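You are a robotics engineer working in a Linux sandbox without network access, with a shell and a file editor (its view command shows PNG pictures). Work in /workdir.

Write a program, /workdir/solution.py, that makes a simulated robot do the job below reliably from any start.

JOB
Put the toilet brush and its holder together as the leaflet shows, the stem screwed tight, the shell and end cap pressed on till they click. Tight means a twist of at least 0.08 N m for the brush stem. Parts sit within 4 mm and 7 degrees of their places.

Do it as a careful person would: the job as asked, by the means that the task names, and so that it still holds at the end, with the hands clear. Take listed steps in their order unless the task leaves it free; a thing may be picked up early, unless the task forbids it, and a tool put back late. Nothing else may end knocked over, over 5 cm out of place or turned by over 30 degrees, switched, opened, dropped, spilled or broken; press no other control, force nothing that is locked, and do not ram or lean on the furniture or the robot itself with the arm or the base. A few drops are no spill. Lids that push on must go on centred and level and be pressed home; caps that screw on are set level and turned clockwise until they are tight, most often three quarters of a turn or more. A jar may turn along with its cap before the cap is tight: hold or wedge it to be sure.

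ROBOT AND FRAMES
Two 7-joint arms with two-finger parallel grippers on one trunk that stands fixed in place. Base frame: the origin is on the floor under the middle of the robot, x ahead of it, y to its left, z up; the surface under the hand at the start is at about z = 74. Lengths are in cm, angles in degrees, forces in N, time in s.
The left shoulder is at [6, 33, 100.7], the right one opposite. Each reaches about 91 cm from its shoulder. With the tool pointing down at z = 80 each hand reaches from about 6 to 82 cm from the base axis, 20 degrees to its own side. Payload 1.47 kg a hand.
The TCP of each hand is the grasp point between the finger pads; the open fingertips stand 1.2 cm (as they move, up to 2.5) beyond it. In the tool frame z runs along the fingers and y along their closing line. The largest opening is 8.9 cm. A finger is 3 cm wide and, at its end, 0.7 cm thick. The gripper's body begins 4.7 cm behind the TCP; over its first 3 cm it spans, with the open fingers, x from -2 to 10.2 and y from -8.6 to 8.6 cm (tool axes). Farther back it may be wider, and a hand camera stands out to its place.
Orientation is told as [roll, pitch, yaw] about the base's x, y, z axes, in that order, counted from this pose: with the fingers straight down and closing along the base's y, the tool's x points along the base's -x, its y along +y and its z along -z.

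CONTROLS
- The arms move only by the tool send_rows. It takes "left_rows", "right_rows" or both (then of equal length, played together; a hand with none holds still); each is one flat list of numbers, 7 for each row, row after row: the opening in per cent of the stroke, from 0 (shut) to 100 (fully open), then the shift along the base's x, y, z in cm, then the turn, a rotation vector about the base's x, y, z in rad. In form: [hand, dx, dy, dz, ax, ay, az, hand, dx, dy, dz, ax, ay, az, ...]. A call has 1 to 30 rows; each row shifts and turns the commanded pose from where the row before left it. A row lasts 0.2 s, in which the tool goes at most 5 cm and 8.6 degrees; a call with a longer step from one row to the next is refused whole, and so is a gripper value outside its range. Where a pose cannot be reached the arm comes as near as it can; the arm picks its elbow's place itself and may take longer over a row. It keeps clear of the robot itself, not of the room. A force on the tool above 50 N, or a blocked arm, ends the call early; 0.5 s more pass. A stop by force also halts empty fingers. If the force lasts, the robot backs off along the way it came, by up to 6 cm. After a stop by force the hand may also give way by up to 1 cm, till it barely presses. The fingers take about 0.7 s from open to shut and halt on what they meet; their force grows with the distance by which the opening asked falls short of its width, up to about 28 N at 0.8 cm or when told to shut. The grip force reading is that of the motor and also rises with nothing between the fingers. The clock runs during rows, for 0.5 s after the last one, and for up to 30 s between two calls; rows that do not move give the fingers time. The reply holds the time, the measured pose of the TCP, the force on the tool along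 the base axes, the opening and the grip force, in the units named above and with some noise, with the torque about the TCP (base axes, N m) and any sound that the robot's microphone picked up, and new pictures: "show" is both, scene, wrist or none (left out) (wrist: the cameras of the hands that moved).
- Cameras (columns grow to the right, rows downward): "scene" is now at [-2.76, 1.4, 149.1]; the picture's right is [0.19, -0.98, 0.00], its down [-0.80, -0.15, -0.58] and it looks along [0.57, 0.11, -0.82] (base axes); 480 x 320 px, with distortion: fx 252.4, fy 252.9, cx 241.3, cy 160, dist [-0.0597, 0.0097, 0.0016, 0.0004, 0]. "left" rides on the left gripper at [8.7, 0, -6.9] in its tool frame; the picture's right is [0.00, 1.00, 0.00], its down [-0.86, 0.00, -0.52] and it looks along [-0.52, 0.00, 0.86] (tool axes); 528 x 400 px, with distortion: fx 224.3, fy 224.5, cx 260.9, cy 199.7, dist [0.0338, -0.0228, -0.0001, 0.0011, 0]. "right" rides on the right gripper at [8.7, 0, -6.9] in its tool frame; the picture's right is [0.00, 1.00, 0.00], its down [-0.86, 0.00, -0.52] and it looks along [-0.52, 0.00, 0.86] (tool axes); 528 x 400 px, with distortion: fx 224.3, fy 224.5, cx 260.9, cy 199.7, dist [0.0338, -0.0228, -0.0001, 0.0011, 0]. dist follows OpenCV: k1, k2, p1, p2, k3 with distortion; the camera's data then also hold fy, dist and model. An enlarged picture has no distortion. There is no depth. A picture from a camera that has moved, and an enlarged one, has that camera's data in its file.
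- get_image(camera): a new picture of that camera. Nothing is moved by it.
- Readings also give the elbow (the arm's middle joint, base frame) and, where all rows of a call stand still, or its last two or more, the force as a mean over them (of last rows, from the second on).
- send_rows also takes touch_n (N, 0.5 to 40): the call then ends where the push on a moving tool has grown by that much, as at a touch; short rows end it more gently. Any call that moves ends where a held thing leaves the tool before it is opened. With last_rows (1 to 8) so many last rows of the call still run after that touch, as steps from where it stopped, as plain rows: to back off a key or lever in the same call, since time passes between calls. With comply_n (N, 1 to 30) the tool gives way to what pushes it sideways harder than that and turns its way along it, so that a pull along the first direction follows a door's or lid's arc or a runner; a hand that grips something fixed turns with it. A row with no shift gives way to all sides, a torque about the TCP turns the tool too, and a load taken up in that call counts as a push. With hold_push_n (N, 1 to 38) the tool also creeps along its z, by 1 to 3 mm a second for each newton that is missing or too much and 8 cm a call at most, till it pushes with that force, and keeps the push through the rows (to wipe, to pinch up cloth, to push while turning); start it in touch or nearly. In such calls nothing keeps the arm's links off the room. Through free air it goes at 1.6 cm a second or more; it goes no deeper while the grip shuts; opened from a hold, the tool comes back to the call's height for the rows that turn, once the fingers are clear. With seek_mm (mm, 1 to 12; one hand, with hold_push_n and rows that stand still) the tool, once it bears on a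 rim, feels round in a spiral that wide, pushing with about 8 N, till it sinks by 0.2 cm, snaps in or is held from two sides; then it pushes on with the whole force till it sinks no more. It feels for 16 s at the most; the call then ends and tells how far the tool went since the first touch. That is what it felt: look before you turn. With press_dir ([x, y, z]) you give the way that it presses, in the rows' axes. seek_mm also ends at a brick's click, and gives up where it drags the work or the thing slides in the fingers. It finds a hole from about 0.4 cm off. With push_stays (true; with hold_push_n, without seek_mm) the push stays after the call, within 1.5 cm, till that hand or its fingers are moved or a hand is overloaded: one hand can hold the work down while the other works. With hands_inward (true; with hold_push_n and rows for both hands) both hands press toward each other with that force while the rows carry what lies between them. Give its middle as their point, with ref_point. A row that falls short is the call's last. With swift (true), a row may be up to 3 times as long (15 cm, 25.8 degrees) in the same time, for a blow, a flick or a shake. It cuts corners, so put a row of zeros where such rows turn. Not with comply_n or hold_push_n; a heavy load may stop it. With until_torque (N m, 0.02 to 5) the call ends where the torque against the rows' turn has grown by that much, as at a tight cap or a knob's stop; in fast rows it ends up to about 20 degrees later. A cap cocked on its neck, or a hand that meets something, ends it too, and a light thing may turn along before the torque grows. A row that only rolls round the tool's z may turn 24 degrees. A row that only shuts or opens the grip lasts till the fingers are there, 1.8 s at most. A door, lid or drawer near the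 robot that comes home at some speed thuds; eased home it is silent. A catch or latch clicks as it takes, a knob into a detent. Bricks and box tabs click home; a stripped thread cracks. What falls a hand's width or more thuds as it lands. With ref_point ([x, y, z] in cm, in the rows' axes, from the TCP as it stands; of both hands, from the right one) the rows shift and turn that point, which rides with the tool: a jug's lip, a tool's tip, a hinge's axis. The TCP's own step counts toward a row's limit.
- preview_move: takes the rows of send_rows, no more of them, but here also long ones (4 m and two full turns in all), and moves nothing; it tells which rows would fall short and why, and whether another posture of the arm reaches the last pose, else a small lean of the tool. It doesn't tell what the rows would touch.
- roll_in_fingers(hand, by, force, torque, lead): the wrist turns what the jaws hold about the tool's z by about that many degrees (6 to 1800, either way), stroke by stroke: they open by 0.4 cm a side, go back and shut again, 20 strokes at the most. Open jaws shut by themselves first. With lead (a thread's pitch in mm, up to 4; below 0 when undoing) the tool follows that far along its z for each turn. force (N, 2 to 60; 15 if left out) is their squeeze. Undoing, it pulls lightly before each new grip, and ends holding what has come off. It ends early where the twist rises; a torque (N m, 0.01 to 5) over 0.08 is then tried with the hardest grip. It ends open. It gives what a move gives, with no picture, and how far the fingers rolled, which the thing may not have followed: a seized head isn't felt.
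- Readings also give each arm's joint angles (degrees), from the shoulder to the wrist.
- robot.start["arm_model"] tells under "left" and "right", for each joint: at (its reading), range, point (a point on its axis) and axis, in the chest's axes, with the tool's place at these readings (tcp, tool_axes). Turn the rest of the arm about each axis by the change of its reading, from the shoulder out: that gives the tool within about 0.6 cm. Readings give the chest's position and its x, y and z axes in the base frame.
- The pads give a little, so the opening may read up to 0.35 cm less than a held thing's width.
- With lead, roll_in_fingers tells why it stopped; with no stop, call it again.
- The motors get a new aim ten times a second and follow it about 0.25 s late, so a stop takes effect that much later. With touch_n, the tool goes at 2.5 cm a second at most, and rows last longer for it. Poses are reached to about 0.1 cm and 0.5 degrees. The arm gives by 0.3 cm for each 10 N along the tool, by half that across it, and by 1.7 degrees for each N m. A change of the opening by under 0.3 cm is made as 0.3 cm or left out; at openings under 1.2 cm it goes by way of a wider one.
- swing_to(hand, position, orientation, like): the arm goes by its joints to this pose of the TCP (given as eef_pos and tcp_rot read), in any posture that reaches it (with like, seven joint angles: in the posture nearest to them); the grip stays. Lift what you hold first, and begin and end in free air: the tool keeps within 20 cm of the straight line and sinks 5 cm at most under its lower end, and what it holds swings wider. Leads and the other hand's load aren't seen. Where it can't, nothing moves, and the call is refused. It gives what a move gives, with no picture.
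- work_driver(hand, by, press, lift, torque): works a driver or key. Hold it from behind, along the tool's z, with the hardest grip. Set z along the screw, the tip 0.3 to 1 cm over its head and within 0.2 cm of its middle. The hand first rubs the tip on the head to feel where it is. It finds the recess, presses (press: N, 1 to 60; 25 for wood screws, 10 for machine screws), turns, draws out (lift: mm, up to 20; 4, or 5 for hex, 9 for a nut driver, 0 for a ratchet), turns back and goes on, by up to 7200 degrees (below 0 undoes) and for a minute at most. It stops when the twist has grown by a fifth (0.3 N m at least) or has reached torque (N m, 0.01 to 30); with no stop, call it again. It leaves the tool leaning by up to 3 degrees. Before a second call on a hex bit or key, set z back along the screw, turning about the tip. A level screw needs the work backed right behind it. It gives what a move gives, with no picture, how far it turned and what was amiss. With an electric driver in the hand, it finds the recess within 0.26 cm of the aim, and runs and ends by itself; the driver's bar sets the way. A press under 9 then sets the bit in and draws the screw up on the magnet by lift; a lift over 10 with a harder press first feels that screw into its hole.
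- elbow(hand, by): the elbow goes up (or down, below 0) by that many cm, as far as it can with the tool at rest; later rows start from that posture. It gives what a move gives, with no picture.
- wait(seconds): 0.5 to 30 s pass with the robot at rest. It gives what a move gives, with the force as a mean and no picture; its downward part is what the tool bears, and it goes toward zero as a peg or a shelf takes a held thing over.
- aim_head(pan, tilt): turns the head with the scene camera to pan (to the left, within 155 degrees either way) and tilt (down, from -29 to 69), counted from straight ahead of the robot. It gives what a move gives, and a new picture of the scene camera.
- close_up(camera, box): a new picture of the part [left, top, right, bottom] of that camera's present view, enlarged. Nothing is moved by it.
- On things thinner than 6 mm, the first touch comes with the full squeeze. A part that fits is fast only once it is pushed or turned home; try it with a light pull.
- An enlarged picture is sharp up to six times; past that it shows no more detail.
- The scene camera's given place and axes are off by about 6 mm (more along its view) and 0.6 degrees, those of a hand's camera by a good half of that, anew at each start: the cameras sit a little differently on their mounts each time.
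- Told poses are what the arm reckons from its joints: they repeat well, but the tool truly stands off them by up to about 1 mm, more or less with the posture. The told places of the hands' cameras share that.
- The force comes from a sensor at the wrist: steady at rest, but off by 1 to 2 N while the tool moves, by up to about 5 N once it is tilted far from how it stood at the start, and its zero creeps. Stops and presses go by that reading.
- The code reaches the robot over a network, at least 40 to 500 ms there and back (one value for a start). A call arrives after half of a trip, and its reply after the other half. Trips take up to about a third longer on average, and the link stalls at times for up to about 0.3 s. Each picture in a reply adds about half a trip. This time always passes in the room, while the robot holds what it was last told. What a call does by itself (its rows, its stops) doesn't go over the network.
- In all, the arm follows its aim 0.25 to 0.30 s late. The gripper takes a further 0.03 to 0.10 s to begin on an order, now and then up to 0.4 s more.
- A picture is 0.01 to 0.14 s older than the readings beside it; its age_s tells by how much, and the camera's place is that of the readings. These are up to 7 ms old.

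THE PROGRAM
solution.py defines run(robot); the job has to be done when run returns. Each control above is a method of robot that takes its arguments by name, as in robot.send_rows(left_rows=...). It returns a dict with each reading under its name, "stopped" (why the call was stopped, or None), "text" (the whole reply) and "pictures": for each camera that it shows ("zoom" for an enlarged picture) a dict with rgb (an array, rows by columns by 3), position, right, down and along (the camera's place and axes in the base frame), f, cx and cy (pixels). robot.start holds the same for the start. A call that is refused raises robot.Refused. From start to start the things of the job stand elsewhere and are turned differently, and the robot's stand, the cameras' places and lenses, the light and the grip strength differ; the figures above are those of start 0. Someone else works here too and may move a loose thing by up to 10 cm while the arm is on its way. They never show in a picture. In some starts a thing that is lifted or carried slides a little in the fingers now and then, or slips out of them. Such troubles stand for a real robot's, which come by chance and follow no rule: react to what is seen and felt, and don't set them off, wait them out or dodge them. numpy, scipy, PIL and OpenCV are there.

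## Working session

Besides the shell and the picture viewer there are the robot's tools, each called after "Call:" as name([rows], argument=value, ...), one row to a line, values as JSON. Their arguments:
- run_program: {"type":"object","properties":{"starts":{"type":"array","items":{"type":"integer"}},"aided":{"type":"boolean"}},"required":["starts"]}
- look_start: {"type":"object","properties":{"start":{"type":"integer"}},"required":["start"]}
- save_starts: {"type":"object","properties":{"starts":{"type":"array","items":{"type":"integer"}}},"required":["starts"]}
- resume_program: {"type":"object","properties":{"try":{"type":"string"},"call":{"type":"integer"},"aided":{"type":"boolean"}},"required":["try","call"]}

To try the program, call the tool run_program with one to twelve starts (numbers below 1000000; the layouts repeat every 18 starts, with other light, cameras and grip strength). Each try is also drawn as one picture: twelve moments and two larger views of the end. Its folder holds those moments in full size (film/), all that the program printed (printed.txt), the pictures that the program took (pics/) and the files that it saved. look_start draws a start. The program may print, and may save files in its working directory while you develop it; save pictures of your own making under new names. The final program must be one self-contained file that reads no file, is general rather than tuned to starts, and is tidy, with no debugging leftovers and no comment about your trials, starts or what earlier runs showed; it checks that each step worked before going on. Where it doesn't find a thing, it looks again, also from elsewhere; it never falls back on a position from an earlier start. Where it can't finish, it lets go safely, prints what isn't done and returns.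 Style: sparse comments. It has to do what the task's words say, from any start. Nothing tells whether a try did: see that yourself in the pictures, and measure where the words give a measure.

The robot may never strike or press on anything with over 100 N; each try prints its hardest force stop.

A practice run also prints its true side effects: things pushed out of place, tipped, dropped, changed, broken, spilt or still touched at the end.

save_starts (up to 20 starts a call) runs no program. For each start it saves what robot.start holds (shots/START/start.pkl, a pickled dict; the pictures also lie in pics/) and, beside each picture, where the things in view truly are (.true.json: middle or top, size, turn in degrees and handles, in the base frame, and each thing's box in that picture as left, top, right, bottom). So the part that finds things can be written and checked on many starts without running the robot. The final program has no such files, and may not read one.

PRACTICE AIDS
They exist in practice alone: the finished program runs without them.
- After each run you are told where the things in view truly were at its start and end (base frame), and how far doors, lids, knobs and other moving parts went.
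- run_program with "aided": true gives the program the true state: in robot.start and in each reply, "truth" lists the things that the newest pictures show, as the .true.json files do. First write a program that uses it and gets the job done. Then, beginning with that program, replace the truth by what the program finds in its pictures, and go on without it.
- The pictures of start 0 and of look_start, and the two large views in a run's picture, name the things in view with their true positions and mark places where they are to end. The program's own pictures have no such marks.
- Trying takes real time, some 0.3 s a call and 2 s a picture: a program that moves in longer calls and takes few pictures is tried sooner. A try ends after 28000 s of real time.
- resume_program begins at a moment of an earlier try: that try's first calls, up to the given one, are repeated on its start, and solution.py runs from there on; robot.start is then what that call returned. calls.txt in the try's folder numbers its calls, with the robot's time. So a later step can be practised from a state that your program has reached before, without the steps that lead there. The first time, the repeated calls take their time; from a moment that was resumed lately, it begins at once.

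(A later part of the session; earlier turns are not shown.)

```bash
cd /workdir && ls && wc src/*.py && cat src/j_job.py
```

```text
am.py
dev
ed.py
last.sh
lay.py
lg.sh
mk.sh
mk2.sh
mont.py
pics
runs
seg.sh
shots
sm.sh
solution.py
src
src_024
start0
tr.py
wy.sh
  109   385  2805 src/a_geo.py
  253  1432 11624 src/b_arm.py
   51   355  2423 src/bb_grasp.py
   80   476  3965 src/c_shape.py
  197  1015  7008 src/d_parts.py
  195  1143  9663 src/e_view.py
   76   577  4440 src/f_find.py
  213  1265 11216 src/g_scene.py
  117   692  6250 src/h_move.py
  158  1059  9277 src/i_plan.py
  317  1312 13060 src/j_job.py
 1766  9711 81731 total


# ---------------------------------------------------------------- the job

class Job:
    ORDER = 'shell', 'cup', 'head', 'guard', 'stem', 'grip', 'cap'
    ATTEMPTS = 12
    TWIST = 0.11
    # Where a hand's camera stands, the way that it faces and how far it looks down.
    OUTLOOKS = {'left': [((46, 6, 117), 90, 65), ((48, 38, 125), 180, 98), ((48, 60, 117), -90, 70)],
                'right': [((44, 14, 117), -90, 68), ((48, -10, 125), 180, 98), ((48, -34, 117), 90, 65)]}
    PARKS = {'left': ((30, 70, 116), -68, 35), 'right': ((34, -46, 114), 72, 35)}

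    def __init__(self, robot):
        self.link = Link(robot)
        self.arms = [Arm(self.link, side) for side in ('left', 'right')]
        self.scene = Scene(self.link, self.arms)
        for arm in self.arms:
            arm.parked = self.outlook(arm, *self.PARKS[arm.side])[1]

    def travel(self, arm, goal, posture):
        Room(self.scene, arm).travel(goal, posture)

    def outlook(self, arm, position, azimuth, dip):
        eye = shift(position) @ turn(Z, azimuth) @ turn(Y, dip) @ frame(Y, Z, X, (0, 0, 0))
        tool = eye @ inv(self.scene.cameras[arm].mount)
        return tool, arm.chain.reach([tool])[0][0]

    def look_from(self, arm, outlook):
        goal, posture = self.outlook(arm, *outlook)
        if distance(arm.tool, goal) > 1:
            self.travel(arm, goal, posture)
        if not arm.load:
            arm.open()

    def park(self, *arms):
        for arm in arms or self.arms:
            self.look_from(arm, self.PARKS[arm.side])

    def survey(self):
        """Pairs of views of the table, taken side by side from above by each free hand."""
        pairs = []
        for arm in self.arms:
            for outlook in [] if arm.load else self.OUTLOOKS[arm.side]:
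                with contextlib.suppress(Setback):
                    self.look_from(arm, outlook)
                    first = self.scene.picture(arm)
                    arm.slide(arm.tool @ shift(4.5 * Y))
                    pairs.append((first, self.scene.picture(arm)))
            self.park(arm)
        return pairs

    def locate(self, part):
        """Makes sure where a loose part is: where it was, in the holder, or anywhere on the table."""
        scene = self.scene
        self.locate_holder()
        scene.review(part)
        if part.pose is not None and scene.inspect(part):
            return
        if scene.search_holder(part) or scene.search(part, scene.overview()) and scene.inspect(part):
            return
        views = [first for first, _ in self.survey()] + scene.overview([None])
        if not (scene.search(part, views, ((12, 92), (-70, 85))) and scene.inspect(part)):
            raise Setback('it is nowhere to be seen')

    def locate_holder(self):
        scene = self.scene
        base = scene.mounted[:2][-1]
        before = base.pose
        self.park()
        if before is not None and base not in scene.measure(scene.mounted, scene.look(base.skin[:200])):
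            return
        if not (scene.search(base, scene.overview()) or scene.search(base, [first for first, _ in self.survey()])):
            raise Setback('the holder is nowhere to be seen')
        for thing in scene.mounted:
            if thing is not base:
                thing.pose = base.pose @ inv(before) @ thing.pose

    def take(self, part, choice):
        """Brings the hand up to the part, looks once more and shuts the fingers on it."""
        arm, grasp, expected = choice.arm, choice.grasp, part.pose
        arm.open(grasp.opening)
        self.travel(arm, expected @ choice.turn @ grasp.approach[0], choice.posture)
        if not self.scene.inspect(part, arm) or distance(expected, part.pose) > 2 or angle(expected, part.pose) > 25:
            raise Setback('it is not as it was')
        place = part.pose @ choice.turn
        arm.slide(place @ grasp.approach[0])
        try:
            if arm.feel(place @ grasp.approach[-1]) > 0.5:
                raise Setback('something is in the way of the fingers')
            if grasp.raising:
                arm.follow(place @ grasp.raising)
            arm.shut_on(part, grasp)
        except Setback:
            arm.slide(place @ grasp.approach[-1], 1)
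            arm.slide(place @ grasp.approach[0])
            raise
        return arm

    def nudge(self, part):
        arm, width, start, way, posture = Plan(self.scene, part).nudging()
        arm.open(width)
        self.travel(arm, shift(Plan.STANDOFF * Z) @ start, posture)
        if arm.feel(start) < 0.5:
            arm.feel(shift(way) @ start)
            part.pose = arm.tool @ inv(start) @ part.pose
        arm.slide(shift(Plan.STANDOFF * Z - unit(way)) @ arm.tool)

    def pick_up(self, part):
        if not (choice := Plan(self.scene, part).pick()):
            self.nudge(part)
            raise Setback('it had to be pushed to a freer spot')
        arm = self.take(part, choice)
        arm.slide(shift(4 * Z) @ arm.tool, 1.4)
        return arm

    def let_go(self, arm):
        arm.open(arm.grasp.width + 2)
        arm.slide(arm.tool @ shift(-5 * Z))

    def set_down(self, arm):
        with contextlib.suppress(Setback):
            self.park(self.scene.partner(arm))
            self.travel(arm, *Plan(self.scene, arm.load).lowering(arm))
        if arm.load:
            arm.feel(shift((TABLE - arm.tool[2, 3]) * Z) @ arm.tool, 4)
            self.let_go(arm)

    def hand_over(self, giver, meeting):
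        part = giver.load
        self.travel(giver, meeting.place @ giver.grasp.tool, meeting.posture)
        try:
            taker = self.take(part, meeting.taking)
        finally:
            giver.update_hold()
        self.let_go(giver)
        self.park(giver)
        return taker

    def bring(self, arm, part):
        """Carries the part over the holder, by way of the other hand if need be; gives the arm that has it."""
        for _ in range(3):
            self.park(self.scene.partner(arm))
            plan = Plan(self.scene, part)
            if choice := plan.seating(arm, arm.grasp):
                self.travel(arm, self.scene.entry(part, plan.HOVER) @ choice.turn @ arm.grasp.tool, choice.posture)
                return arm
            if not (meeting := plan.passing(arm, arm.grasp, 1) or plan.passing(arm, arm.grasp, 2)):
                break
            arm = self.hand_over(arm, meeting)
        raise Setback('no hand can bring it to its place')

    def look_at_joint(self, part, arm=None):
        """Measures the part and the top of the holder in the same pictures."""
        scene, summit = self.scene, self.scene.summit
        rim = summit.skin[summit.skin[:, 2] > summit.top[2] - 5]
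        missing = scene.measure([part, *scene.mounted], scene.look(np.r_[part.skin[:100], rim[:100]]), arm)
        if part in missing:
            raise Setback('it does not show where it should')
        return summit not in missing

    def align(self, arm, part):
        for _ in range(4):
            if not self.look_at_joint(part, arm):
                self.locate_holder()
                raise Setback('the holder is not where it was')
            arm.update_hold()
            aim = self.scene.entry(part, 0.7)
            close = norm((aim - part.pose)[:2, 3]) < 0.3 and angle(aim, part.pose) < 2.5
            arm.slide(aim @ inv(arm.hold), 1)
            if close:
                return

    def insert(self, arm, part):
        scene = self.scene
        self.align(arm, part)
        above, home = arm.tool, scene.seat(part) @ inv(arm.hold)
        arm.feel(shift(-0.15 * Z) @ home, 5)
        for width in (3, 5):
            if scene.rise(part) > part.catch:
                arm.push(10, arm.tool, seek_mm=width)
        if not scene.is_in_place(part, part.catch, 0.8):
            arm.slide(shift(2 * Z) @ above)
            raise Setback('it did not go in')
        if scene.rise(part) > 1:
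            arm.slide(shift((0.1 - scene.rise(part)) * Z) @ arm.tool, 0.4)
        if part.push:
            self.bear_down(arm, part, (0.8 * part.push, part.push))
        if not isinstance(part, Stem):
            self.let_go(arm)
            part.pose = scene.seat(part)

    def bear_down(self, arm, part, forces):
        """Pushes with each of the forces in turn, or till the part clicks, and eases off."""
        line = arm.tool
        for force in forces:
            if self.has_clicked(part) or arm.push(force, line):
                break
        arm.push(2, line)

    def press(self, part, forces):
        """Presses on the part's top with an empty hand."""
        choice = Plan(self.scene, part).pressing()
        arm, above = choice.arm, shift(Plan.STANDOFF * Z) @ choice.turn @ choice.grasp.tool
        self.park(self.scene.partner(arm))
        self.travel(arm, part.pose @ above, choice.posture)
        self.look_at_joint(part, arm)
        above = shift(part.top) @ turn(Z, heading(part.pose)) @ shift(-part.shape.box[1] * Z) @ above
        arm.open(choice.grasp.width)
        arm.slide(above)
        if arm.feel(shift(-(Plan.STANDOFF + 0.5) * Z) @ above) < 1.2:
            self.bear_down(arm, part, forces)
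        arm.slide(above)

    def has_clicked(self, part):
        return part.clicks and 'snap' in self.link.sounds

    def click(self, part):
        for _ in range(2):
            if not self.has_clicked(part):
                self.press(part, (15, 25, 32, 38, 38))
        if not self.has_clicked(part):
            if isinstance(part, Shell):  # it only clicks the right way up
                part.reverse()
                part.certainty = 1
            raise Setback('it did not click')
        part.pose = self.scene.seat(part)

    def screw(self, arm, stem):
        if arm and (abs(apply(inv(arm.tool), stem.top)[0]) > 0.35 or lean(arm.tool @ DOWN) > 2):
            self.let_go(arm)
            arm = None
        if not arm:
            choice = Plan(self.scene, stem).pick()
            if not (choice and choice.grasp.seats):
                raise Setback('no hand can turn it')
            arm = self.take(stem, choice)
        arm.load = None
        tight = any('torque asked' in arm.act('roll_in_fingers', hand=arm.side, by=1440, lead=1, torque=self.TWIST)
                    for _ in range(4))
        self.let_go(arm)
        if not tight:
            raise Setback('it did not get tight')

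    def settle(self, part):
        """Makes sure that the part sits in its place, and presses on it where it stands proud."""
        scene = self.scene
        for force in (part.push + 8, 36, None):
            self.park()
            if not scene.search_holder(part):
                raise Setback('it does not show in the holder')
            if scene.is_in_place(part, 0.22):
                return
            if not (force and scene.is_in_place(part, max(part.catch, 1))):
                raise Setback('it does not sit in its place')
            self.press(part, (force, force))

    def attempt(self, part):
        scene, arm = self.scene, self.scene.bearer
        if not (arm or self.has_clicked(part)):
            self.locate(part)
            if not scene.is_in_place(part, part.catch):
                arm = self.pick_up(part)
        if arm:
            arm = self.bring(arm, part)
            self.insert(arm, part)
        if isinstance(part, Stem):
            self.screw(arm, part)
        if part.clicks:
            self.click(part)
        else:
            self.settle(part)

    def mount(self, part):
        scene, failures_in_hand = self.scene, 0
        self.link.sounds = ''
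        for _ in range(self.ATTEMPTS):
            try:
                if failures_in_hand > 2:
                    self.set_down(scene.bearer)
                self.attempt(part)
            except Setback as setback:
                print(f'{part.name}: {setback}')
                failures_in_hand = failures_in_hand + 1 if scene.bearer else 0
            else:
                part.freedom = MOUNTED
                scene.mounted.append(part)
                return
        raise Setback(f'the {part.name} could not be put in its place')

    def withdraw(self):
        for arm in self.arms:
            with contextlib.suppress(Setback):
                if arm.load:
                    self.set_down(arm)
                self.park(arm)

    def assemble(self):
        """Does the job and gives the names of the parts that are not in their places."""
        scene = self.scene
        parts = [scene.things[name] for name in self.ORDER]
        try:
            scene.take_stock(self.survey())
            for part in parts:
                self.mount(part)
            self.locate_holder()
        except Setback as setback:
            print(f'Stopped: {setback}.')
        self.withdraw()
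        return [part.name for part in parts if part not in scene.mounted or not scene.still_sits(part)]


def run(robot):
    if undone := Job(robot).assemble():
        print(f'Not done. These are not in their places: {", ".join(undone)}.')
    else:
        print('The brush and its holder are put together.')
```

```bash
cd /workdir && cat src/g_scene.py src/d_parts.py
```

```text
DOUBTFUL, FAIR, LIKELY, CERTAIN = 0.52, 0.65, 0.8, 0.92


class Scene:
    """What the cameras have told of the things on the table."""

    def __init__(self, link, arms):
        self.link, self.arms = link, arms
        self.cameras = {arm: Camera(arm.side, link.readings['pictures'][arm.side], arm) for arm in arms}
        self.cameras[None] = Camera('scene', link('aim_head', pan=15, tilt=52)['pictures']['scene'])
        self.things = {kind.name: kind() for kind in
                       (Rack, Foot, Cup, Guard, Board, Leaflet, Grip, Cap, Head, Shell, Stem)}
        self.mounted = [self.things['foot']]
        self.clutter = np.zeros((0, 3))

    @property
    def found(self):
        return [thing for thing in self.things.values() if thing.pose is not None]

    @property
    def figures(self):
        return [Figure(arm) for arm in self.arms]

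    @property
    def bearer(self):
        return next((arm for arm in self.arms if arm.load), None)

    def partner(self, arm):
        return self.arms[arm is self.arms[0]]

    def floor(self, points):
        """The height of the table or the board under the points."""
        heights = np.full(points.shape[:-1], TABLE)
        for board in self.found:
            if isinstance(board, Board):
                heights[board.covers(points)] = TABLE + 0.8
        return heights

    def picture(self, arm):
        camera = self.cameras[arm]
        return View(camera, self.link('get_image', camera=camera.name)['pictures'][camera.name], self.figures)

    def look(self, points, arms=None):
        """Enlarged pictures of the points from each camera that has them in sight."""
        views, figures = [], self.figures
        for camera in map(self.cameras.get, arms or self.cameras):
            sight = Sight(camera, figures)
            pixels = sight.project(points[sight.shows(points)])
            if len(pixels) < 0.2 * len(points):
                continue
            low, high = pixels.min(0), pixels.max(0)
            span = high - low + 2.5 * sight.scale(points.mean(0))
            half = np.clip((span / camera.size).max(), 1 / 6, 0.99) * camera.size / 2
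            centre = np.clip((low + high) / 2, half, camera.size - half)
            reply = self.link('close_up', camera=camera.name, box=np.r_[centre - half, centre + half].tolist())
            views.append(View(camera, reply['pictures']['zoom'], figures))
        return views

    def overview(self, arms=None):
        strips = [lattice(np.linspace(20, 76, 8), np.linspace(y - 22, y + 22, 8), (TABLE, TABLE + 8))
                  for y in (-20, 13, 46)]
        return [view for strip in strips for view in self.look(strip, arms)]

    def take_stock(self, pairs):
        """Finds the things, the errors of the cameras and the clutter from pairs of views taken side by side."""
        views = [first for first, _ in pairs] + self.overview([None])
        every = views + [second for _, second in pairs]
        table = lattice(np.arange(30, 60), np.arange(0, 30), [TABLE])
        for camera in self.cameras.values():
            tints = [sample(view.tint, view.project(table))[view.shows(table)]
                     for view in views if view.camera is camera]
            camera.table_tint = np.median(np.concatenate(tints), 0)
        things = list(self.things.values())
        for group, trusted in (things[:5], views[:len(pairs)]), (things[5:], views):
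            for thing in group:
                self.search(thing, trusted)
            exact = [thing for thing in self.found if not isinstance(thing, Leaflet)]
            fit(exact, every, self.found, (1, 0.6, 0.3, 0.15, 0.05), 120, calibrate=True)
        self.map_clutter(pairs, every)

    def map_clutter(self, pairs, views):
        """Keeps the raised points that belong to no known thing and that two pairs of views agree on."""
        clouds = [stereo_points(*pair) for pair in pairs]
        clouds = [thinned(cloud[cloud[:, 2] > TABLE + 2.5], 0.5) for cloud in clouds]
        points = thinned(np.concatenate(clouds), 0.8)
        known = cKDTree(np.concatenate([thing.skin for thing in self.found]))
        points = points[known.query(points, distance_upper_bound=4)[0] > 3]
        points = points[sum(view.is_blank(points) for view in views) < 2]
        points = points[sum(cKDTree(cloud).query_ball_point(points, 2, return_length=True) > 3 for cloud in clouds) > 1]
        points = points[cKDTree(points).query_ball_point(points, 3, return_length=True) > 18]
        columns = np.concatenate([points - drop * Z for drop in range(30)])
        self.clutter = thinned(columns[columns[:, 2] > TABLE], 1)

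    def search(self, thing, views, area=((15, 88), (-45, 70))):
        """Looks for the thing all over the area, in each way that it may rest; tells whether it showed."""
        others = [other for other in self.found if other is not thing
                  and not (thing in self.mounted and other in self.mounted)]
        spots = lattice(*[np.arange(low, high, thing.shape.step) for low, high in area], [TABLE])
        for other in others:
            if Leaflet in (type(thing), type(other)) or isinstance(other, Board) and isinstance(thing, Board):
                spots = spots[~other.covers(spots, 0.8 * thing.shape.box[1, :2].min())]
        rests = [UPRIGHT] if thing in self.mounted else thing.rests
        if isinstance(thing, Part):
            spots[:, 2] = self.floor(spots) if thing.freedom is LOOSE else thing.pose[2, 3]
        best, thing.pose, thing.certainty = DOUBTFUL, thing.pose if thing in self.mounted else None, 0
        for poses in (12 * [guesses(thing, rest, views, spots) for rest in rests])[:12]:
            if best < LIKELY:
                best = self.try_poses(thing, itertools.islice(poses, 4), views, others, best)
        return best > DOUBTFUL

    @staticmethod
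    def try_poses(thing, poses, views, others, best, expected=False):
        """Fits the thing from each pose, keeps the result with the most evidence above best and gives that."""
        chosen, others = thing.pose, [other for other in others if other is not thing]
        for thing.pose in poses:
            fit([thing], views, others, (thing.shape.step, 0.4, 0.2, 0.1, 0.04), 100)
            score = evidence(thing, views, others, expected)
            if score > best and not any(other.tint is thing.tint and thing.overlap(other) > 0.3 for other in others):
                best, chosen = score, thing.pose
            if best > CERTAIN:
                break
        thing.pose = chosen
        return best

    def measure(self, things, views, arm=None):
        """Fits the things, as that arm's camera has them; tells which of them the views do not bear out."""
        before = [thing.pose for thing in things]
        fit(things, views, self.found, anchor=arm)
        if self.bearer and self.bearer.load in things:
            self.search_hand(self.bearer, views)
            fit(things, views, self.found, (0.15, 0.08, 0.03), anchor=arm)
        missing = []
        for thing, earlier in zip(things, before):
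            if evidence(thing, views, self.found, expected=True) < FAIR:
                thing.pose = earlier
                missing.append(thing)
                if thing in self.mounted[1:]:
                    thing.pose = self.seat(thing)
        return missing

    def inspect(self, part, arm=None):
        """Looks closely at a loose part, and at which way round it is; tells whether it is there."""
        views = self.look(part.skin[:200])
        if self.measure([part], views, arm):
            return False
        if part.reversible and not self.is_in_place(part, 1.5, 1):
            ways = [part.pose]
            part.certainty += self.credit(part, views)
            part.reverse()
            fit([part], views, self.found, anchor=arm)
            part.certainty -= self.credit(part, views)
            part.pose, part.certainty = [*ways, part.pose][int(part.certainty < 0)], abs(part.certainty)
        return True

    def credit(self, part, views):
        """The evidence for a part's pose, less where that has it floating over the table or sunk into it."""
        gap = abs((part.skin[:, 2] - self.floor(part.skin)).min())
        return evidence(part, views, self.found, expected=True) - 0.4 * np.clip(gap - 0.3, 0, 0.5)

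    def search_hand(self, arm, views):
        """Tries where the arm's load may have slid or swung to between the pads; the less it shows, the farther."""
        score, axis = evidence(arm.load, views, self.found, expected=True), arm.hold[:3, 2]
        slips = lattice(0.8 * np.arange(-9, 10), (-0.9, 0, 0.9), range(-48, 49, 12))
        slips = slips[np.argsort(np.abs(slips) @ (0.5, 1, 0.08))[:0 if score > CERTAIN else 12 if score > FAIR else 150]]
        poses = [arm.tool @ turn(Y, swing) @ shift(along * axis + aside * np.cross(Y, axis)) @ arm.hold
                 for along, aside, swing in slips]
        self.try_poses(arm.load, poses, views, self.found, score + 0.03, expected=True)

    def search_holder(self, part):
        """Tells whether the part is in its place or on the way there."""
        part.pose = UPRIGHT if part.pose is None else part.pose
        places = [self.seat(part), *between(self.seat(part), self.entry(part, 0), 0.8)]
        views = self.look(sweep(np.array(places), part.shape.skin[:50]).reshape(-1, 3))
        if self.try_poses(part, places, views, self.found, FAIR, expected=True) > FAIR:
            return part not in self.measure([part, *self.mounted], views)
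        part.pose = None
        return False

    def still_sits(self, part):
        shows = part not in self.measure(self.mounted, self.look(part.skin[:200]))
        return (shows or part.concealed) and self.is_in_place(part, 0.4, 0.4)

    def review(self, current):
        """Looks again for those other loose parts that are not where they were."""
        if loose := {part: part.pose for part in self.found if part.freedom is LOOSE and part is not current}:
            for part in self.measure(list(loose), self.look(np.concatenate([part.skin[:40] for part in loose]))):
                if not self.inspect(part) and not self.search(part, self.overview()):
                    part.pose = loose[part]

    def seat(self, part):
        """The part's place in the holder, turned as near to the part as its symmetry allows."""
        mate = self.things[part.mate].pose
        twist = heading(part.pose) - heading(mate)
        if part.period:
            twist = part.period * round(twist / part.period)
        return shift(apply(mate, part.level * Z)) @ turn(Z, heading(mate) + twist)

    @property
    def summit(self):
        """The mounted thing that reaches highest: the next part has to pass its top."""
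        return max(self.mounted, key=lambda thing: thing.top[2])

    def entry(self, part, height):
        return pose(self.seat(part)[:3, :3], self.summit.top + height * Z)

    def rise(self, part):
        return part.pose[2, 3] - self.seat(part)[2, 3]

    def is_in_place(self, part, rise, aside=0.33):
        seat = self.seat(part)
        return norm((part.pose - seat)[:2, 3]) < aside and angle(seat, part.pose) < 6.5 and -0.3 < self.rise(part) < rise

# Mean and spread of log brightness, green over red and blue over green, each against the table's.
METAL = (-0.1, -0.04, -0.04), (0.65, 0.055, 0.06)
DARK = (-0.6, 0, -0.02), (0.27, 0.08, 0.08)
TEAL = (-0.7, 0.65, -0.04), (0.6, 0.3, 0.12)
WHITE = (0.35, -0.07, -0.08), (0.28, 0.06, 0.06)
CREAM = (0.2, -0.1, -0.11), (0.4, 0.06, 0.06)

UPRIGHT, INVERTED, FLAT, ON_EDGE = np.eye(4), turn(X, 180), turn(X, 90), turn(Y, 90)
# How far a fit may shift a thing along x, y and z, and turn it about them.
LOOSE, LEVEL, MOUNTED = (2, 2, 1, 0.2, 0.2, 0.3), (2, 2, 0.05, 0.002, 0.002, 0.3), (1, 1, 0.1, 0.01, 0.01, 0.1)
TILTS = 0, 20, 45, 70, 90


class Thing:
    """Something on the table; its pose is None till it has been found. Clarity is the share of its edges that show."""

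    name = ''
    lofts = ()
    spacing = 0.2
    period = 180
    rests = (UPRIGHT,)
    reversible = False
    tint = METAL
    clarity = 0.7
    freedom = LEVEL

    def __init__(self):
        self.shape = Shape(*self.lofts, spacing=self.spacing)
        self.pose = None

    @property
    def middle(self):
        return apply(self.pose, self.shape.middle)

    @property
    def top(self):
        return apply(self.pose, self.shape.box[1] * Z)

    @property
    def skin(self):
        return apply(self.pose, self.shape.skin)

    def reverse(self):
        self.pose = self.pose @ turn(Y, 180, self.shape.middle)

    def covers(self, points, margin=0.2):
        return (np.abs(apply(inv(self.pose), points)) < self.shape.box[1] + margin)[..., :2].all(-1)

    def overlap(self, other):
        return (other.shape.tree.query(apply(inv(other.pose), self.skin[:100]))[0] < 0.4).mean()

    def may_hide(self, eye, other):
        ray = other.middle - eye
        t = np.clip((self.middle - eye) @ ray / (ray @ ray), 0, 1)
        return norm(eye + t * ray - self.middle) < self.shape.radius + t * other.shape.radius


class Leaflet(Thing):
    name = 'leaflet'
    lofts = [square((0, 0, 0), (21, 9.65, 0)) + list(square((21, 0.2, 26.4), (0, 0, 26.4)) + 5.3 * Y)]
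    spacing = 0.6
    rests, period = (turn(Z, -135),), 90  # it faces the reader
    tint = CREAM


class Board(Thing):
    name = 'board'
    clarity = 0.75
    lofts = [square((0, 0, 0), (10, 15, 0), (10, 15, 0.8), (0, 0, 0.8))]
    spacing = 0.3


class Rack(Board):
    name = 'rack'
    lofts = Board.lofts + [
        np.add(round_((1.3, 0.8), (1.3, 3.3), (0.95, 3.3), (0.95, 0.8), count=24), (5.5, 10, 0)),
        np.add(square((3, 1.3, 0.8), (3, 1.3, 3.2), (2.7, 1, 3.2), (2.7, 1, 0.8)), (-4, 10, 0)),
        np.add(round_((0, 0.8), (0.58, 0.8), (0.58, 3.2), (0, 3.2), count=16), (5, -1, 0)),
        np.add(round_((0, 0.8), (0.55, 0.8), (0.55, 1.3), (0, 1.3), count=16), (-4, -6, 0))]
    period = 360


class Foot(Thing):
    name = 'foot'
    tint = DARK
    freedom = MOUNTED
    lofts = [round_((0, 0.8), (0, 0)) + oval((1.4, 0), (1.4, 0.8), (0.8, 1.8), (0.3, 1.8), (0.06, 1.5), (0.06, 0.8))]


class Part(Thing):
    """A thing whose place is on its mate's axis, at a level above the mate's bottom.

    It has entered once it is within catch of that level, and goes home under a push of so many newtons.
    """

    freedom = LOOSE
    grasps = presses = ()
    mate, level, catch, push = '', 0, 0.35, 0
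    clicks = concealed = False

    def __init__(self):
        super().__init__()
        self.turns = np.array([turn(Z, yaw) for yaw in np.arange(0, 360, self.period or 22.5)])
        self.grasps = [grasp for grasp in sorted(self.grasps, key=lambda grasp: grasp.cost)
                       if grasp.raising or box_distance(grasp.boxes(0.2), grasp.approach, self.shape.skin).min() > 0.05]
        self.certainty = 0


class Shell(Part):
    name = 'shell'
    clarity = 0.65
    lofts = [oval((-0.1, 0), (0, 0.3), (0, 10.5), (-0.2, 10.5), (-0.3, 10.2), (-0.3, 0))]
    rests = FLAT, ON_EDGE, UPRIGHT
    reversible = True
    grasps = (hooks(shift(10.5 * Z), 10.5, 0.3, True) + hooks(DOWN, 10.5, 0.3, False)
              + pinches(8.8, 5.8, (0, 20, 45), seats=True) + pinches(2.5, 5.8, (90, 135, 180)))
    mate, level = 'foot', 0.8
    presses = [Grasp(shift(5.8 * Z) @ DOWN, STROKE, 0, False)]  # with the palm: its rim is too thin for the fingertips
    clicks = True


class Cup(Part):
    name = 'cup'
    tint = TEAL
    lofts = [oval((-0.6, 0), (-0.4, 0.5), (-0.4, 8.5), (0, 8.5), (0, 9.7), (-0.5, 9.7), (-0.7, 9.4), (-0.7, 0.4))
             + round_((0, 0.4), (0, 0))]
    rests = UPRIGHT, turn(X, 87), turn(Y, 87), INVERTED
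    reversible = True
    grasps = (hooks(shift(9.7 * Z), 9.7, 0.7, False) + pinches(9.35, 5.8, (0, 20, 45), seats=True)
              + pinches(2.5, 5, (90, 135, 180)))
    mate, level = 'shell', 2
    presses = presses(9.7, 4.5)


class Head(Part):
    name = 'head'
    clarity = 0.5
    tint = DARK
    lofts = [[ring(a, b, z, 4) for a, b, z in ((0, 0, 0), (2.3, 0.3, 0), (2.48, 0.45, 0.3), (2.48, 0.45, 7.1))]
             + round_((0.7, 9), (0.7, 12.8), (0.28, 12.8), (0.28, 13.75), (0.2, 13.9), (0, 13.9))]
    rests = UPRIGHT, FLAT
    grasps = pinches(11.4, 1.4, TILTS, (0, 45, 90, 135), seats=True)
    mate, level = 'cup', 0.4
    presses = presses(13.9, 0)
    concealed = True


class Guard(Part):
    name = 'guard'
    clarity = 0.78
    tint = WHITE
    lofts = [oval((-1, 0), (-0.8, 0.25), (-0.8, 0.65), (0, 0.65), (0, 1.05))
             + round_((1.5, 1.05), (1.5, 2.35), (0.82, 2.35), (0.82, 0.25), (1, 0))]
    rests = UPRIGHT, INVERTED
    grasps = pinches(1.95, 3, (0, 20, 45), (0, 45, 90, 135), seats=True) + pinches(0.6, 5.8, (135, 160, 180))
    mate, level = 'cup', 9.05
    presses = presses(2.35, 1.9, (0, 90))


class Stem(Part):
    name = 'stem'
    clarity = 0.6
    lofts = [round_((0, 0), (0.79, 0), (0.79, 6.7), (1.1, 6.7), (1.1, 7), (0.6, 7), (0.6, 16.25), (0.45, 16.5),
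                    (0, 16.5), count=32)]
    period = 0
    rests = UPRIGHT, FLAT
    grasps = (pinches(15.2, 1.2, (0,), seats=True) + pinches(9.3, 1.2, (70, 90, 110))
              + pinches(4.6, 1.58, (45, 70, 90, 110, 135), cost=0.2))
    mate, level, catch = 'head', 12.8, 0.7
    presses = presses(16.5, 0)


class Grip(Part):
    name = 'grip'
    tint = TEAL
    lofts = [round_((0.78, 0), (1.18, 0), (1.18, 8.5), (0.78, 8.5), (0.64, 8.35), (0.64, 0.15), count=32)]
    period = 0
    rests = UPRIGHT, FLAT
    grasps = pinches(6.8, 2.36, TILTS, seats=True) + pinches(1.7, 2.36, (90, 135, 180))
    mate, level, catch, push = 'stem', 7, 9.3, 22
    presses = presses(8.5, 1.45)


class Cap(Part):
    name = 'cap'
    tint = WHITE
    lofts = [round_((0.72, 0), (1.25, 0), (1.25, 1.5), (0.8, 2), (0, 2), (0, 1.5), (0.61, 1.5), (0.61, 0.12), count=32)]
    spacing = 0.1
    period = 0
    rests = UPRIGHT, INVERTED, FLAT
    reversible = True
    grasps = (pinches(1.05, 2.5, TILTS, seats=True) + pinches(1.65, 2.5, (0,), seats=True, cost=1)
              + pinches(0.1, 2.5, (180,)))
    mate, level, catch, push = 'stem', 15.5, 0.6, 20
    presses = presses(2, 0)
    clicks = True
```

```bash
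cd /workdir && cat src/a_geo.py src/b_arm.py src/bb_grasp.py
```

```text
"""Puts the toilet brush and its holder together.

The parts are found by fitting the edges of their models to the pictures. Each is taken in a grasp
that also suits its place, or else passed to the other hand, and is measured again before it goes in.
Lengths are in cm; a pose is a 4 by 4 matrix in the base frame.
"""
import collections
import contextlib
import functools
import itertools

import cv2
import numpy as np
from numpy.linalg import inv, norm
from scipy import ndimage
from scipy.spatial import cKDTree
from scipy.spatial.transform import Rotation

X, Y, Z = np.eye(3)
TABLE = 74.0
TRUNK = 16.0
STROKE = 8.9


class Setback(Exception):
    """A step did not go as it should."""


class Refusal(Setback):
    """The robot would not carry out a call."""


# ---------------------------------------------------------------- geometry

def pose(rotation=np.eye(3), position=(0, 0, 0)):
    T = np.eye(4)
    T[:3, :3], T[:3, 3] = rotation, position
    return T


def shift(offset):
    return pose(position=offset)


def turn(axis, degrees, about=(0, 0, 0)):
    R = cv2.Rodrigues(np.radians(degrees) * np.asarray(axis, float))[0]
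    return pose(R, about - R @ about)


def unit(v):
    return v / np.maximum(norm(v, axis=-1, keepdims=True), 1e-9)


def frame(x, y, z, position):
    return pose(Rotation.from_matrix(np.array([x, y, z]).T).as_matrix(), position)


def apply(T, points):
    return points @ T[:3, :3].T + T[:3, 3]


def sweep(poses, points):
    return points @ poses[:, :3, :3].transpose(0, 2, 1) + poses[:, None, :3, 3]


def spin(A, B):
    """The rotation vector that turns pose A into pose B."""
    return Rotation.from_matrix(B[..., :3, :3] @ np.swapaxes(A[..., :3, :3], -1, -2)).as_rotvec()


def angle(A, B):
    return np.degrees(norm(spin(A, B), axis=-1))


def distance(A, B):
    return norm(B[..., :3, 3] - A[..., :3, 3], axis=-1)


def lean(T):
    return np.degrees(np.arccos(np.clip(T[2, 2], -1, 1)))


def heading(T):
    return np.degrees(np.arctan2(T[1, 0] - T[0, 1], T[0, 0] + T[1, 1]))


def between(A, B, step=4.0):
    """Evenly spaced poses on the straight way from A to B, without A."""
    way, twist = B[:3, 3] - A[:3, 3], np.degrees(spin(A, B))
    count = max(1, int(np.ceil(max(norm(way) / step, norm(twist) / 7.5))))
    return [shift(t * way) @ turn(twist, t, A[:3, 3]) @ A for t in np.arange(1, count + 1) / count]


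def eased(A, B, step):
    """The same way, with its end taken in shorter steps."""
    path = [A, *between(A, B, step)[:-2]]
    return path[1:] + between(path[-1], B, step / 2.5)


def lattice(*axes):
    return np.stack(np.meshgrid(*axes, indexing='ij'), -1).reshape(-1, len(axes))


def thinned(points, spacing):
    return points[np.unique(np.round(points / spacing), axis=0, return_index=True)[1]]


DOWN = turn(Y, 180)


# ---------------------------------------------------------------- the robot

class Chain:
    """Kinematics of one arm, for many postures at once."""

    RADII = np.array([7.5, 7.5, 7.5, 7.5, 7, 7, 7, 7, 5, 4.5, 4.5])

    def __init__(self, start, side):
        model = start['arm_model'][side]
        chest = frame(*start['chest axes'], start['chest position'])
        self.zero = np.radians(model['at'])
        self.low, self.high = np.radians(model['range']).T
        self.points = apply(chest, np.array(model['point']))
        self.axes = unit(np.array(model['axis'])) @ chest[:3, :3].T
        self.tool = chest @ frame(*model['tool_axes'], model['tcp'])

    def forward(self, q):
        """Tool poses, joint points and joint axes for postures q."""
        R, p = np.tile(np.eye(3), (len(q), 1, 1)), np.zeros((len(q), 3))
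        points, axes = np.zeros((2, len(q), 7, 3))
        for j, (point, axis) in enumerate(zip(self.points, self.axes)):
            points[:, j], axes[:, j] = R @ point + p, R @ axis
            a, K = (q[:, j] - self.zero[j])[:, None, None], np.cross(axis, -np.eye(3))
            R = R @ (np.eye(3) + np.sin(a) * K + (1 - np.cos(a)) * (K @ K))
            p = points[:, j] - R @ point
        T = np.tile(np.eye(4), (len(q), 1, 1))
        T[:, :3, :3], T[:, :3, 3] = R, p
        return T @ self.tool, points, axes

    def solve(self, goals, q, steps=30):
        """Postures near q for the goals, with costs that are infinite where they fall short."""
        goals = np.array(goals)
        for remaining in range(steps, -1, -1):
            T, points, axes = self.forward(q)
            error = np.c_[(goals[:, :3, 3] - T[:, :3, 3]) / 30, spin(T, goals)]
            if not remaining:
                break
            J = np.concatenate([np.cross(axes, T[:, None, :3, 3] - points) / 30, axes], 2)
            inverse = J @ inv(J.transpose(0, 2, 1) @ J + 0.001 * np.eye(6))
            ease = 0.6 * (np.clip(q, self.low + 0.6, self.high - 0.6) - q) - q * [0, 0, 0.25, 0, 0.05, 0, 0]
            ease *= remaining > 4
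            step = ease + (inverse @ (error - (ease[:, None] @ J)[:, 0])[..., None])[..., 0]
            step /= np.maximum(1, np.abs(step).max(1, keepdims=True) / 0.4)
            q = np.clip(q + step, self.low + 0.15, self.high - 0.15)
        room = np.c_[np.minimum(q - self.low, self.high - q), np.abs(q[:, 5]), q[:, 3] - 0.5]
        cost = q ** 2 @ [0.03, 0, 0.5, 0, 0.1, 0, 0.02] + 8 * (np.maximum(0, 0.5 - room) ** 2).sum(1)
        return q, np.where(norm(error, axis=1) < 0.004, cost, np.inf)

    def reach(self, goals):
        """The best posture for each goal, and its cost."""
        goals = np.array(goals)
        wrists = [(*bend, twist) for bend in ((0, 75), (80, 75), (-80, 75), (0, -50)) for twist in (-120, 0, 120)]
        q = np.radians([[0, 0, 0, 90, *wrist] for wrist in wrists]) * np.ones((len(goals), 1, 1))
        way = goals[:, :3, 3] - 22 * goals[:, :3, 2] - self.points[0]
        q[:, :, 0] = self.axes[0, 2] * np.arctan2(way[:, 1], way[:, 0])[:, None]
        q, cost = self.solve(np.repeat(goals, len(wrists), 0), q.reshape(-1, 7))
        best = cost.reshape(len(goals), -1).argmin(1) + len(wrists) * np.arange(len(goals))
        return q[best], cost[best]

    def stretch(self, tools):
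        """About how far the tool poses lie beyond an easy reach."""
        x, y, z = sweep(inv(tools), self.points[:1])[:, 0].T
        return np.hypot(np.hypot(x, y) - 7.6, z + 24.7) - 62.5

    def balls(self, q):
        """Centres of the balls that wrap the links."""
        T, points, axes = self.forward(q)
        shoulder, elbow, wrist = points[:, 0], points[:, 3], points[:, 5]
        forearm = axes[:, 4] * np.sign((self.points[3] - self.points[5]) @ self.axes[4])
        return np.stack([shoulder + t * (elbow - shoulder) for t in (0.3, 0.65, 1)]
                        + [wrist + t * forearm for t in (28, 21, 14, 7, 0)]
                        + [T[:, :3, 3] - t * T[:, :3, 2] for t in (26, 21, 17)], 1)


def ball_gap(first, second):
    return (norm(first[:, :, None] - second[:, None], axis=3) - Chain.RADII - Chain.RADII[:, None]).min((1, 2))


def tip(width):
    """How far the fingertips stand beyond the TCP."""
    return np.sqrt(5.5 ** 2 - (width / 2 - 0.9) ** 2) - 2.99


def hand_boxes(width):
    """Lower and upper corners of the boxes that wrap a hand, in its tool frame; the fingers come first."""
    y, z = width / 2, tip(width)
    fingers = np.array([[(-1.5, y, z - 3.8), (1.5, y + 0.7, z)],
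                        [(-0.8, y + 0.5, z - 4.5), (0.8, y + 1.3, z - 1)],
                        [(-1.2, y + 0.3, z - 7), (1.2, y + 3.2, z - 4.2)]])
    mirrored = np.sort(fingers * [1, -1, 1], 1)
    body = [[(-1.2, -5.4 - 0.73 * y, -10), (1.2, 5.4 + 0.73 * y, z - 6.2)],
            [(-2.1, -5.2, -8), (2.1, 5.2, -4.7)],
            [(-4.5, -5.2, -15), (3.9, 5.2, -7.2)],
            [(2, -2, -12), (11.2, 2, -5.5)]]
    return np.concatenate([np.stack([fingers, mirrored], 1).reshape(-1, 2, 3), body])


def box_points(boxes, spacing):
    return np.concatenate([lattice(*[np.linspace(a, b, 2 + int((b - a) / spacing)) for a, b in box.T])
                           for box in boxes])


def box_distance(boxes, tools, points):
    """For each tool pose, how far its boxes stay from the points."""
    boxes, points = np.float32(boxes)[..., None], np.float32(points).T
    low, high = boxes[:, 0].min(0) - 4, boxes[:, 1].max(0) + 4
    distances = []
    for T in np.float32(tools):
        local = T[:3, :3].T @ (points - T[:3, 3:])
        local = local[:, ((local > low) & (local < high)).all(0)]
        gap = np.maximum(boxes[:, 0] - local, local - boxes[:, 1])
        distances.append((norm(np.maximum(gap, 0), axis=1) + np.minimum(gap.max(1), 0)).min(initial=4))
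    return np.array(distances)


class Figure:
    """The room that an arm takes up at one moment."""

    def __init__(self, arm):
        self.tool, self.boxes = arm.tool, hand_boxes(arm.opening)
        self.balls = arm.chain.balls(arm.joints[None])[0]

    def hides(self, eye, points):
        rays = points - eye
        local = rays @ self.tool[:3, :3] + 1e-9
        corners = self.boxes + [[-0.25], [0.25]] - apply(inv(self.tool), eye)
        t = corners[..., None] / local.T
        enter, leave = t.min(1).max(1), t.max(1).min(1)
        by_hand = ((enter < leave) & (enter > 0) & (enter < 1)).any(0)
        along = np.clip((self.balls - eye) @ rays.T / (rays ** 2).sum(1), 0, 1)
        passing = norm(along[..., None] * rays + eye - self.balls[:, None], axis=2)
        return by_hand | (passing < Chain.RADII[:, None]).any(0)


class Link:
    """Calls the robot and keeps its newest readings and what it has heard."""

    def __init__(self, robot):
        self.robot, self.readings, self.sounds = robot, dict(robot.start), ''

    def __call__(self, control, **arguments):
        try:
            reply = getattr(self.robot, control)(**arguments)
        except self.robot.Refused as refusal:
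            raise Refusal(f'{control} was refused: {refusal}') from refusal
        self.readings.update(reply)
        self.sounds += reply.get('heard', '')
        return reply


class Arm:
    """One arm. With a part as its load, grasp is how it was taken and hold where it now sits in the tool's frame."""

    def __init__(self, link, side):
        self.link, self.side = link, side
        self.chain = Chain(link.readings, side)
        self.width = STROKE
        self.parked = self.joints
        self.load = self.grasp = self.hold = None

    def reading(self, name):
        return np.array(self.link.readings[f'{self.side}_{name}'])

    @property
    def tool(self):
        rotation = Rotation.from_euler('xyz', self.reading('tcp_rot'), degrees=True)
        return pose(rotation.as_matrix(), self.reading('eef_pos')) @ DOWN

    @property
    def joints(self):
        return np.radians(self.reading('joint angles'))

    @property
    def opening(self):
        return float(self.reading('opening'))

    def act(self, control, **arguments):
        """Tells why the call stopped early, or else gives an empty text."""
        stopped = self.link(control, **arguments)['stopped'] or ''
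        if self.load:
            self.load.pose = self.tool @ self.hold
            if self.opening < max(0.15, self.grasp.width - 1.1):
                self.load.pose = self.load = None
                self.slide(shift(4 * Z) @ self.tool)
                raise Setback('it slipped out of the fingers')
        return stopped

    def follow(self, path, **options):
        poses = np.array([self.tool, *path])
        rows = np.c_[np.full(len(path), 100 * self.width / STROKE),
                     np.diff(poses[:, :3, 3], axis=0), spin(poses[:-1], poses[1:])]
        for chunk in np.array_split(rows, -(-len(rows) // 30)):
            if stopped := self.act('send_rows', **{f'{self.side}_rows': chunk.ravel().tolist()}, **options):
                return stopped
        return ''

    def stay(self, rows, **options):
        return self.follow([self.tool] * rows, **options)

    def slide(self, goal, step=2.0, **options):
        """Goes straight to the goal, and on again where only the grip was in doubt."""
        stopped = ''
        for _ in range(3):
            if distance(self.tool, goal) > 0.03 or angle(self.tool, goal) > 0.2:
                stopped = self.follow(eased(self.tool, goal, step) + [goal], **options)
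            if 'left the tool' not in stopped:
                return stopped
            self.stay(3)
        return ''

    def feel(self, goal, force=6):
        """Goes toward the goal till it touches something twice in the same place; tells how far short that is."""
        for _ in range(4):
            before = self.tool
            if not self.slide(goal, 0.45, touch_n=force) or min(distance(self.tool, T) for T in (before, goal)) < 0.4:
                break
        return distance(self.tool, goal)

    def push(self, force, line, **options):
        """Pushes down the vertical through the pose line, making up for what the arm has given sideways so far."""
        goal = shift((self.tool - line)[2, 3] * Z) @ line
        return self.follow(between(self.tool, goal, 0.4) + [goal] * 5, hold_push_n=force, press_dir=[0, 0, -1], **options)

    def swing(self, goal, posture):
        orientation = Rotation.from_matrix((goal @ DOWN @ turn(Y, 0.01))[:3, :3]).as_euler('xyz', degrees=True)
        with contextlib.suppress(Refusal):
            for _ in range(3):
                stopped = self.act('swing_to', hand=self.side, position=goal[:3, 3].tolist(),
                                   orientation=orientation.tolist(), like=np.degrees(posture).tolist())
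                if 'left the tool' not in stopped:
                    return stopped
        return self.slide(goal, 3)

    def open(self, width=STROKE):
        self.load = None
        if width != self.width:
            self.width = width
            self.stay(2)

    def shut_on(self, part, grasp):
        self.open(0)
        if not max(0.15, grasp.width - 0.45) < self.opening < grasp.width + 0.45:
            self.open(grasp.opening)
            raise Setback('the fingers did not get hold of it')
        self.load, self.grasp, self.hold = part, grasp, inv(grasp.tool)
        part.pose = self.tool @ self.hold

    def update_hold(self):
        self.hold = inv(self.tool) @ self.load.pose
        tool = inv(self.hold)
        if distance(tool, self.grasp.tool) > 0.6 or angle(tool, self.grasp.tool) > 8:
            self.grasp = Grasp(tool, self.grasp.width, 0, self.grasp.seats)


# ---------------------------------------------------------------- grasps

class Grasp:
    """A pose of the tool in a part's frame. Only one that seats may put the part in its place."""

    def __init__(self, tool, width, cost, seats):
        self.tool, self.width, self.cost, self.seats = tool, width, cost, seats
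        self.opening = min(width + 2.2, STROKE)
        self.approach = [tool @ shift(-gap * Z) for gap in (6, 3, 0)]
        self.raising = []

    def boxes(self, slack=-0.3):
        """The room that the hand takes up, open and shut."""
        return np.r_[hand_boxes(self.width + slack)[:2], hand_boxes(self.opening)]


class Hook(Grasp):
    """For a lying tube, too wide for the hand: one finger raises its mouth, then both pinch its upper wall."""

    def __init__(self, mouth, length, wall, skew, roll, seats):
        wrist = turn(Y, skew) @ DOWN @ turn(Z, roll)
        super().__init__(mouth @ shift((2.9 - wall / 2) * Y) @ wrist, wall, 0.5 + abs(skew) / 40, seats)
        self.opening = 3.6

        def tool(rise, gap=0, back=0):
            rim = apply(turn(X, -rise, (0, -2.9, -length)), (3 - wall) * Y)
            return mouth @ shift(rim) @ turn(X, -40) @ shift((self.opening / 2 - gap) * Y) @ wrist @ shift(-back * Z)

        self.approach = [tool(0, 0.7, back) for back in (6, 3, 0)]
        self.raising = [tool(rise) for rise in range(0, 34, 3)]


def hooks(mouth, length, wall, seats):
    return [Hook(mouth, length, wall, skew, roll, seats) for skew in range(-54, 55, 18) for roll in (0, 180)]


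def pinches(height, width, tilts, yaws=(0,), seats=False, cost=0):
    """Grasps across a part's axis at that height: with the middle of the pads, their end or one of their corners."""
    spots = (0, 1.6, 0), (0, 0.7, 0.3), (0.9, 0.55, 0.8), (-0.9, 0.55, 0.8)
    tilts = sorted({sign * tilt for tilt in tilts for sign in (1, -1)} - {-180})
    return [Grasp(shift(height * Z) @ turn(Z, yaw) @ turn(Y, tilt) @ DOWN @ shift((across, 0, depth - tip(width))),
                  width, cost + weakness + seats * abs(tilt) / 50, seats)
            for tilt, yaw, (across, depth, weakness) in itertools.product(tilts, yaws, spots)
            if tilt % 180 or not across]


def presses(height, opening, yaws=(0,)):
    """Ways to stand the fingertips on a part's top."""
    return [Grasp(shift((height + tip(opening)) * Z) @ turn(Z, yaw) @ DOWN, opening, 0, False) for yaw in yaws]
```

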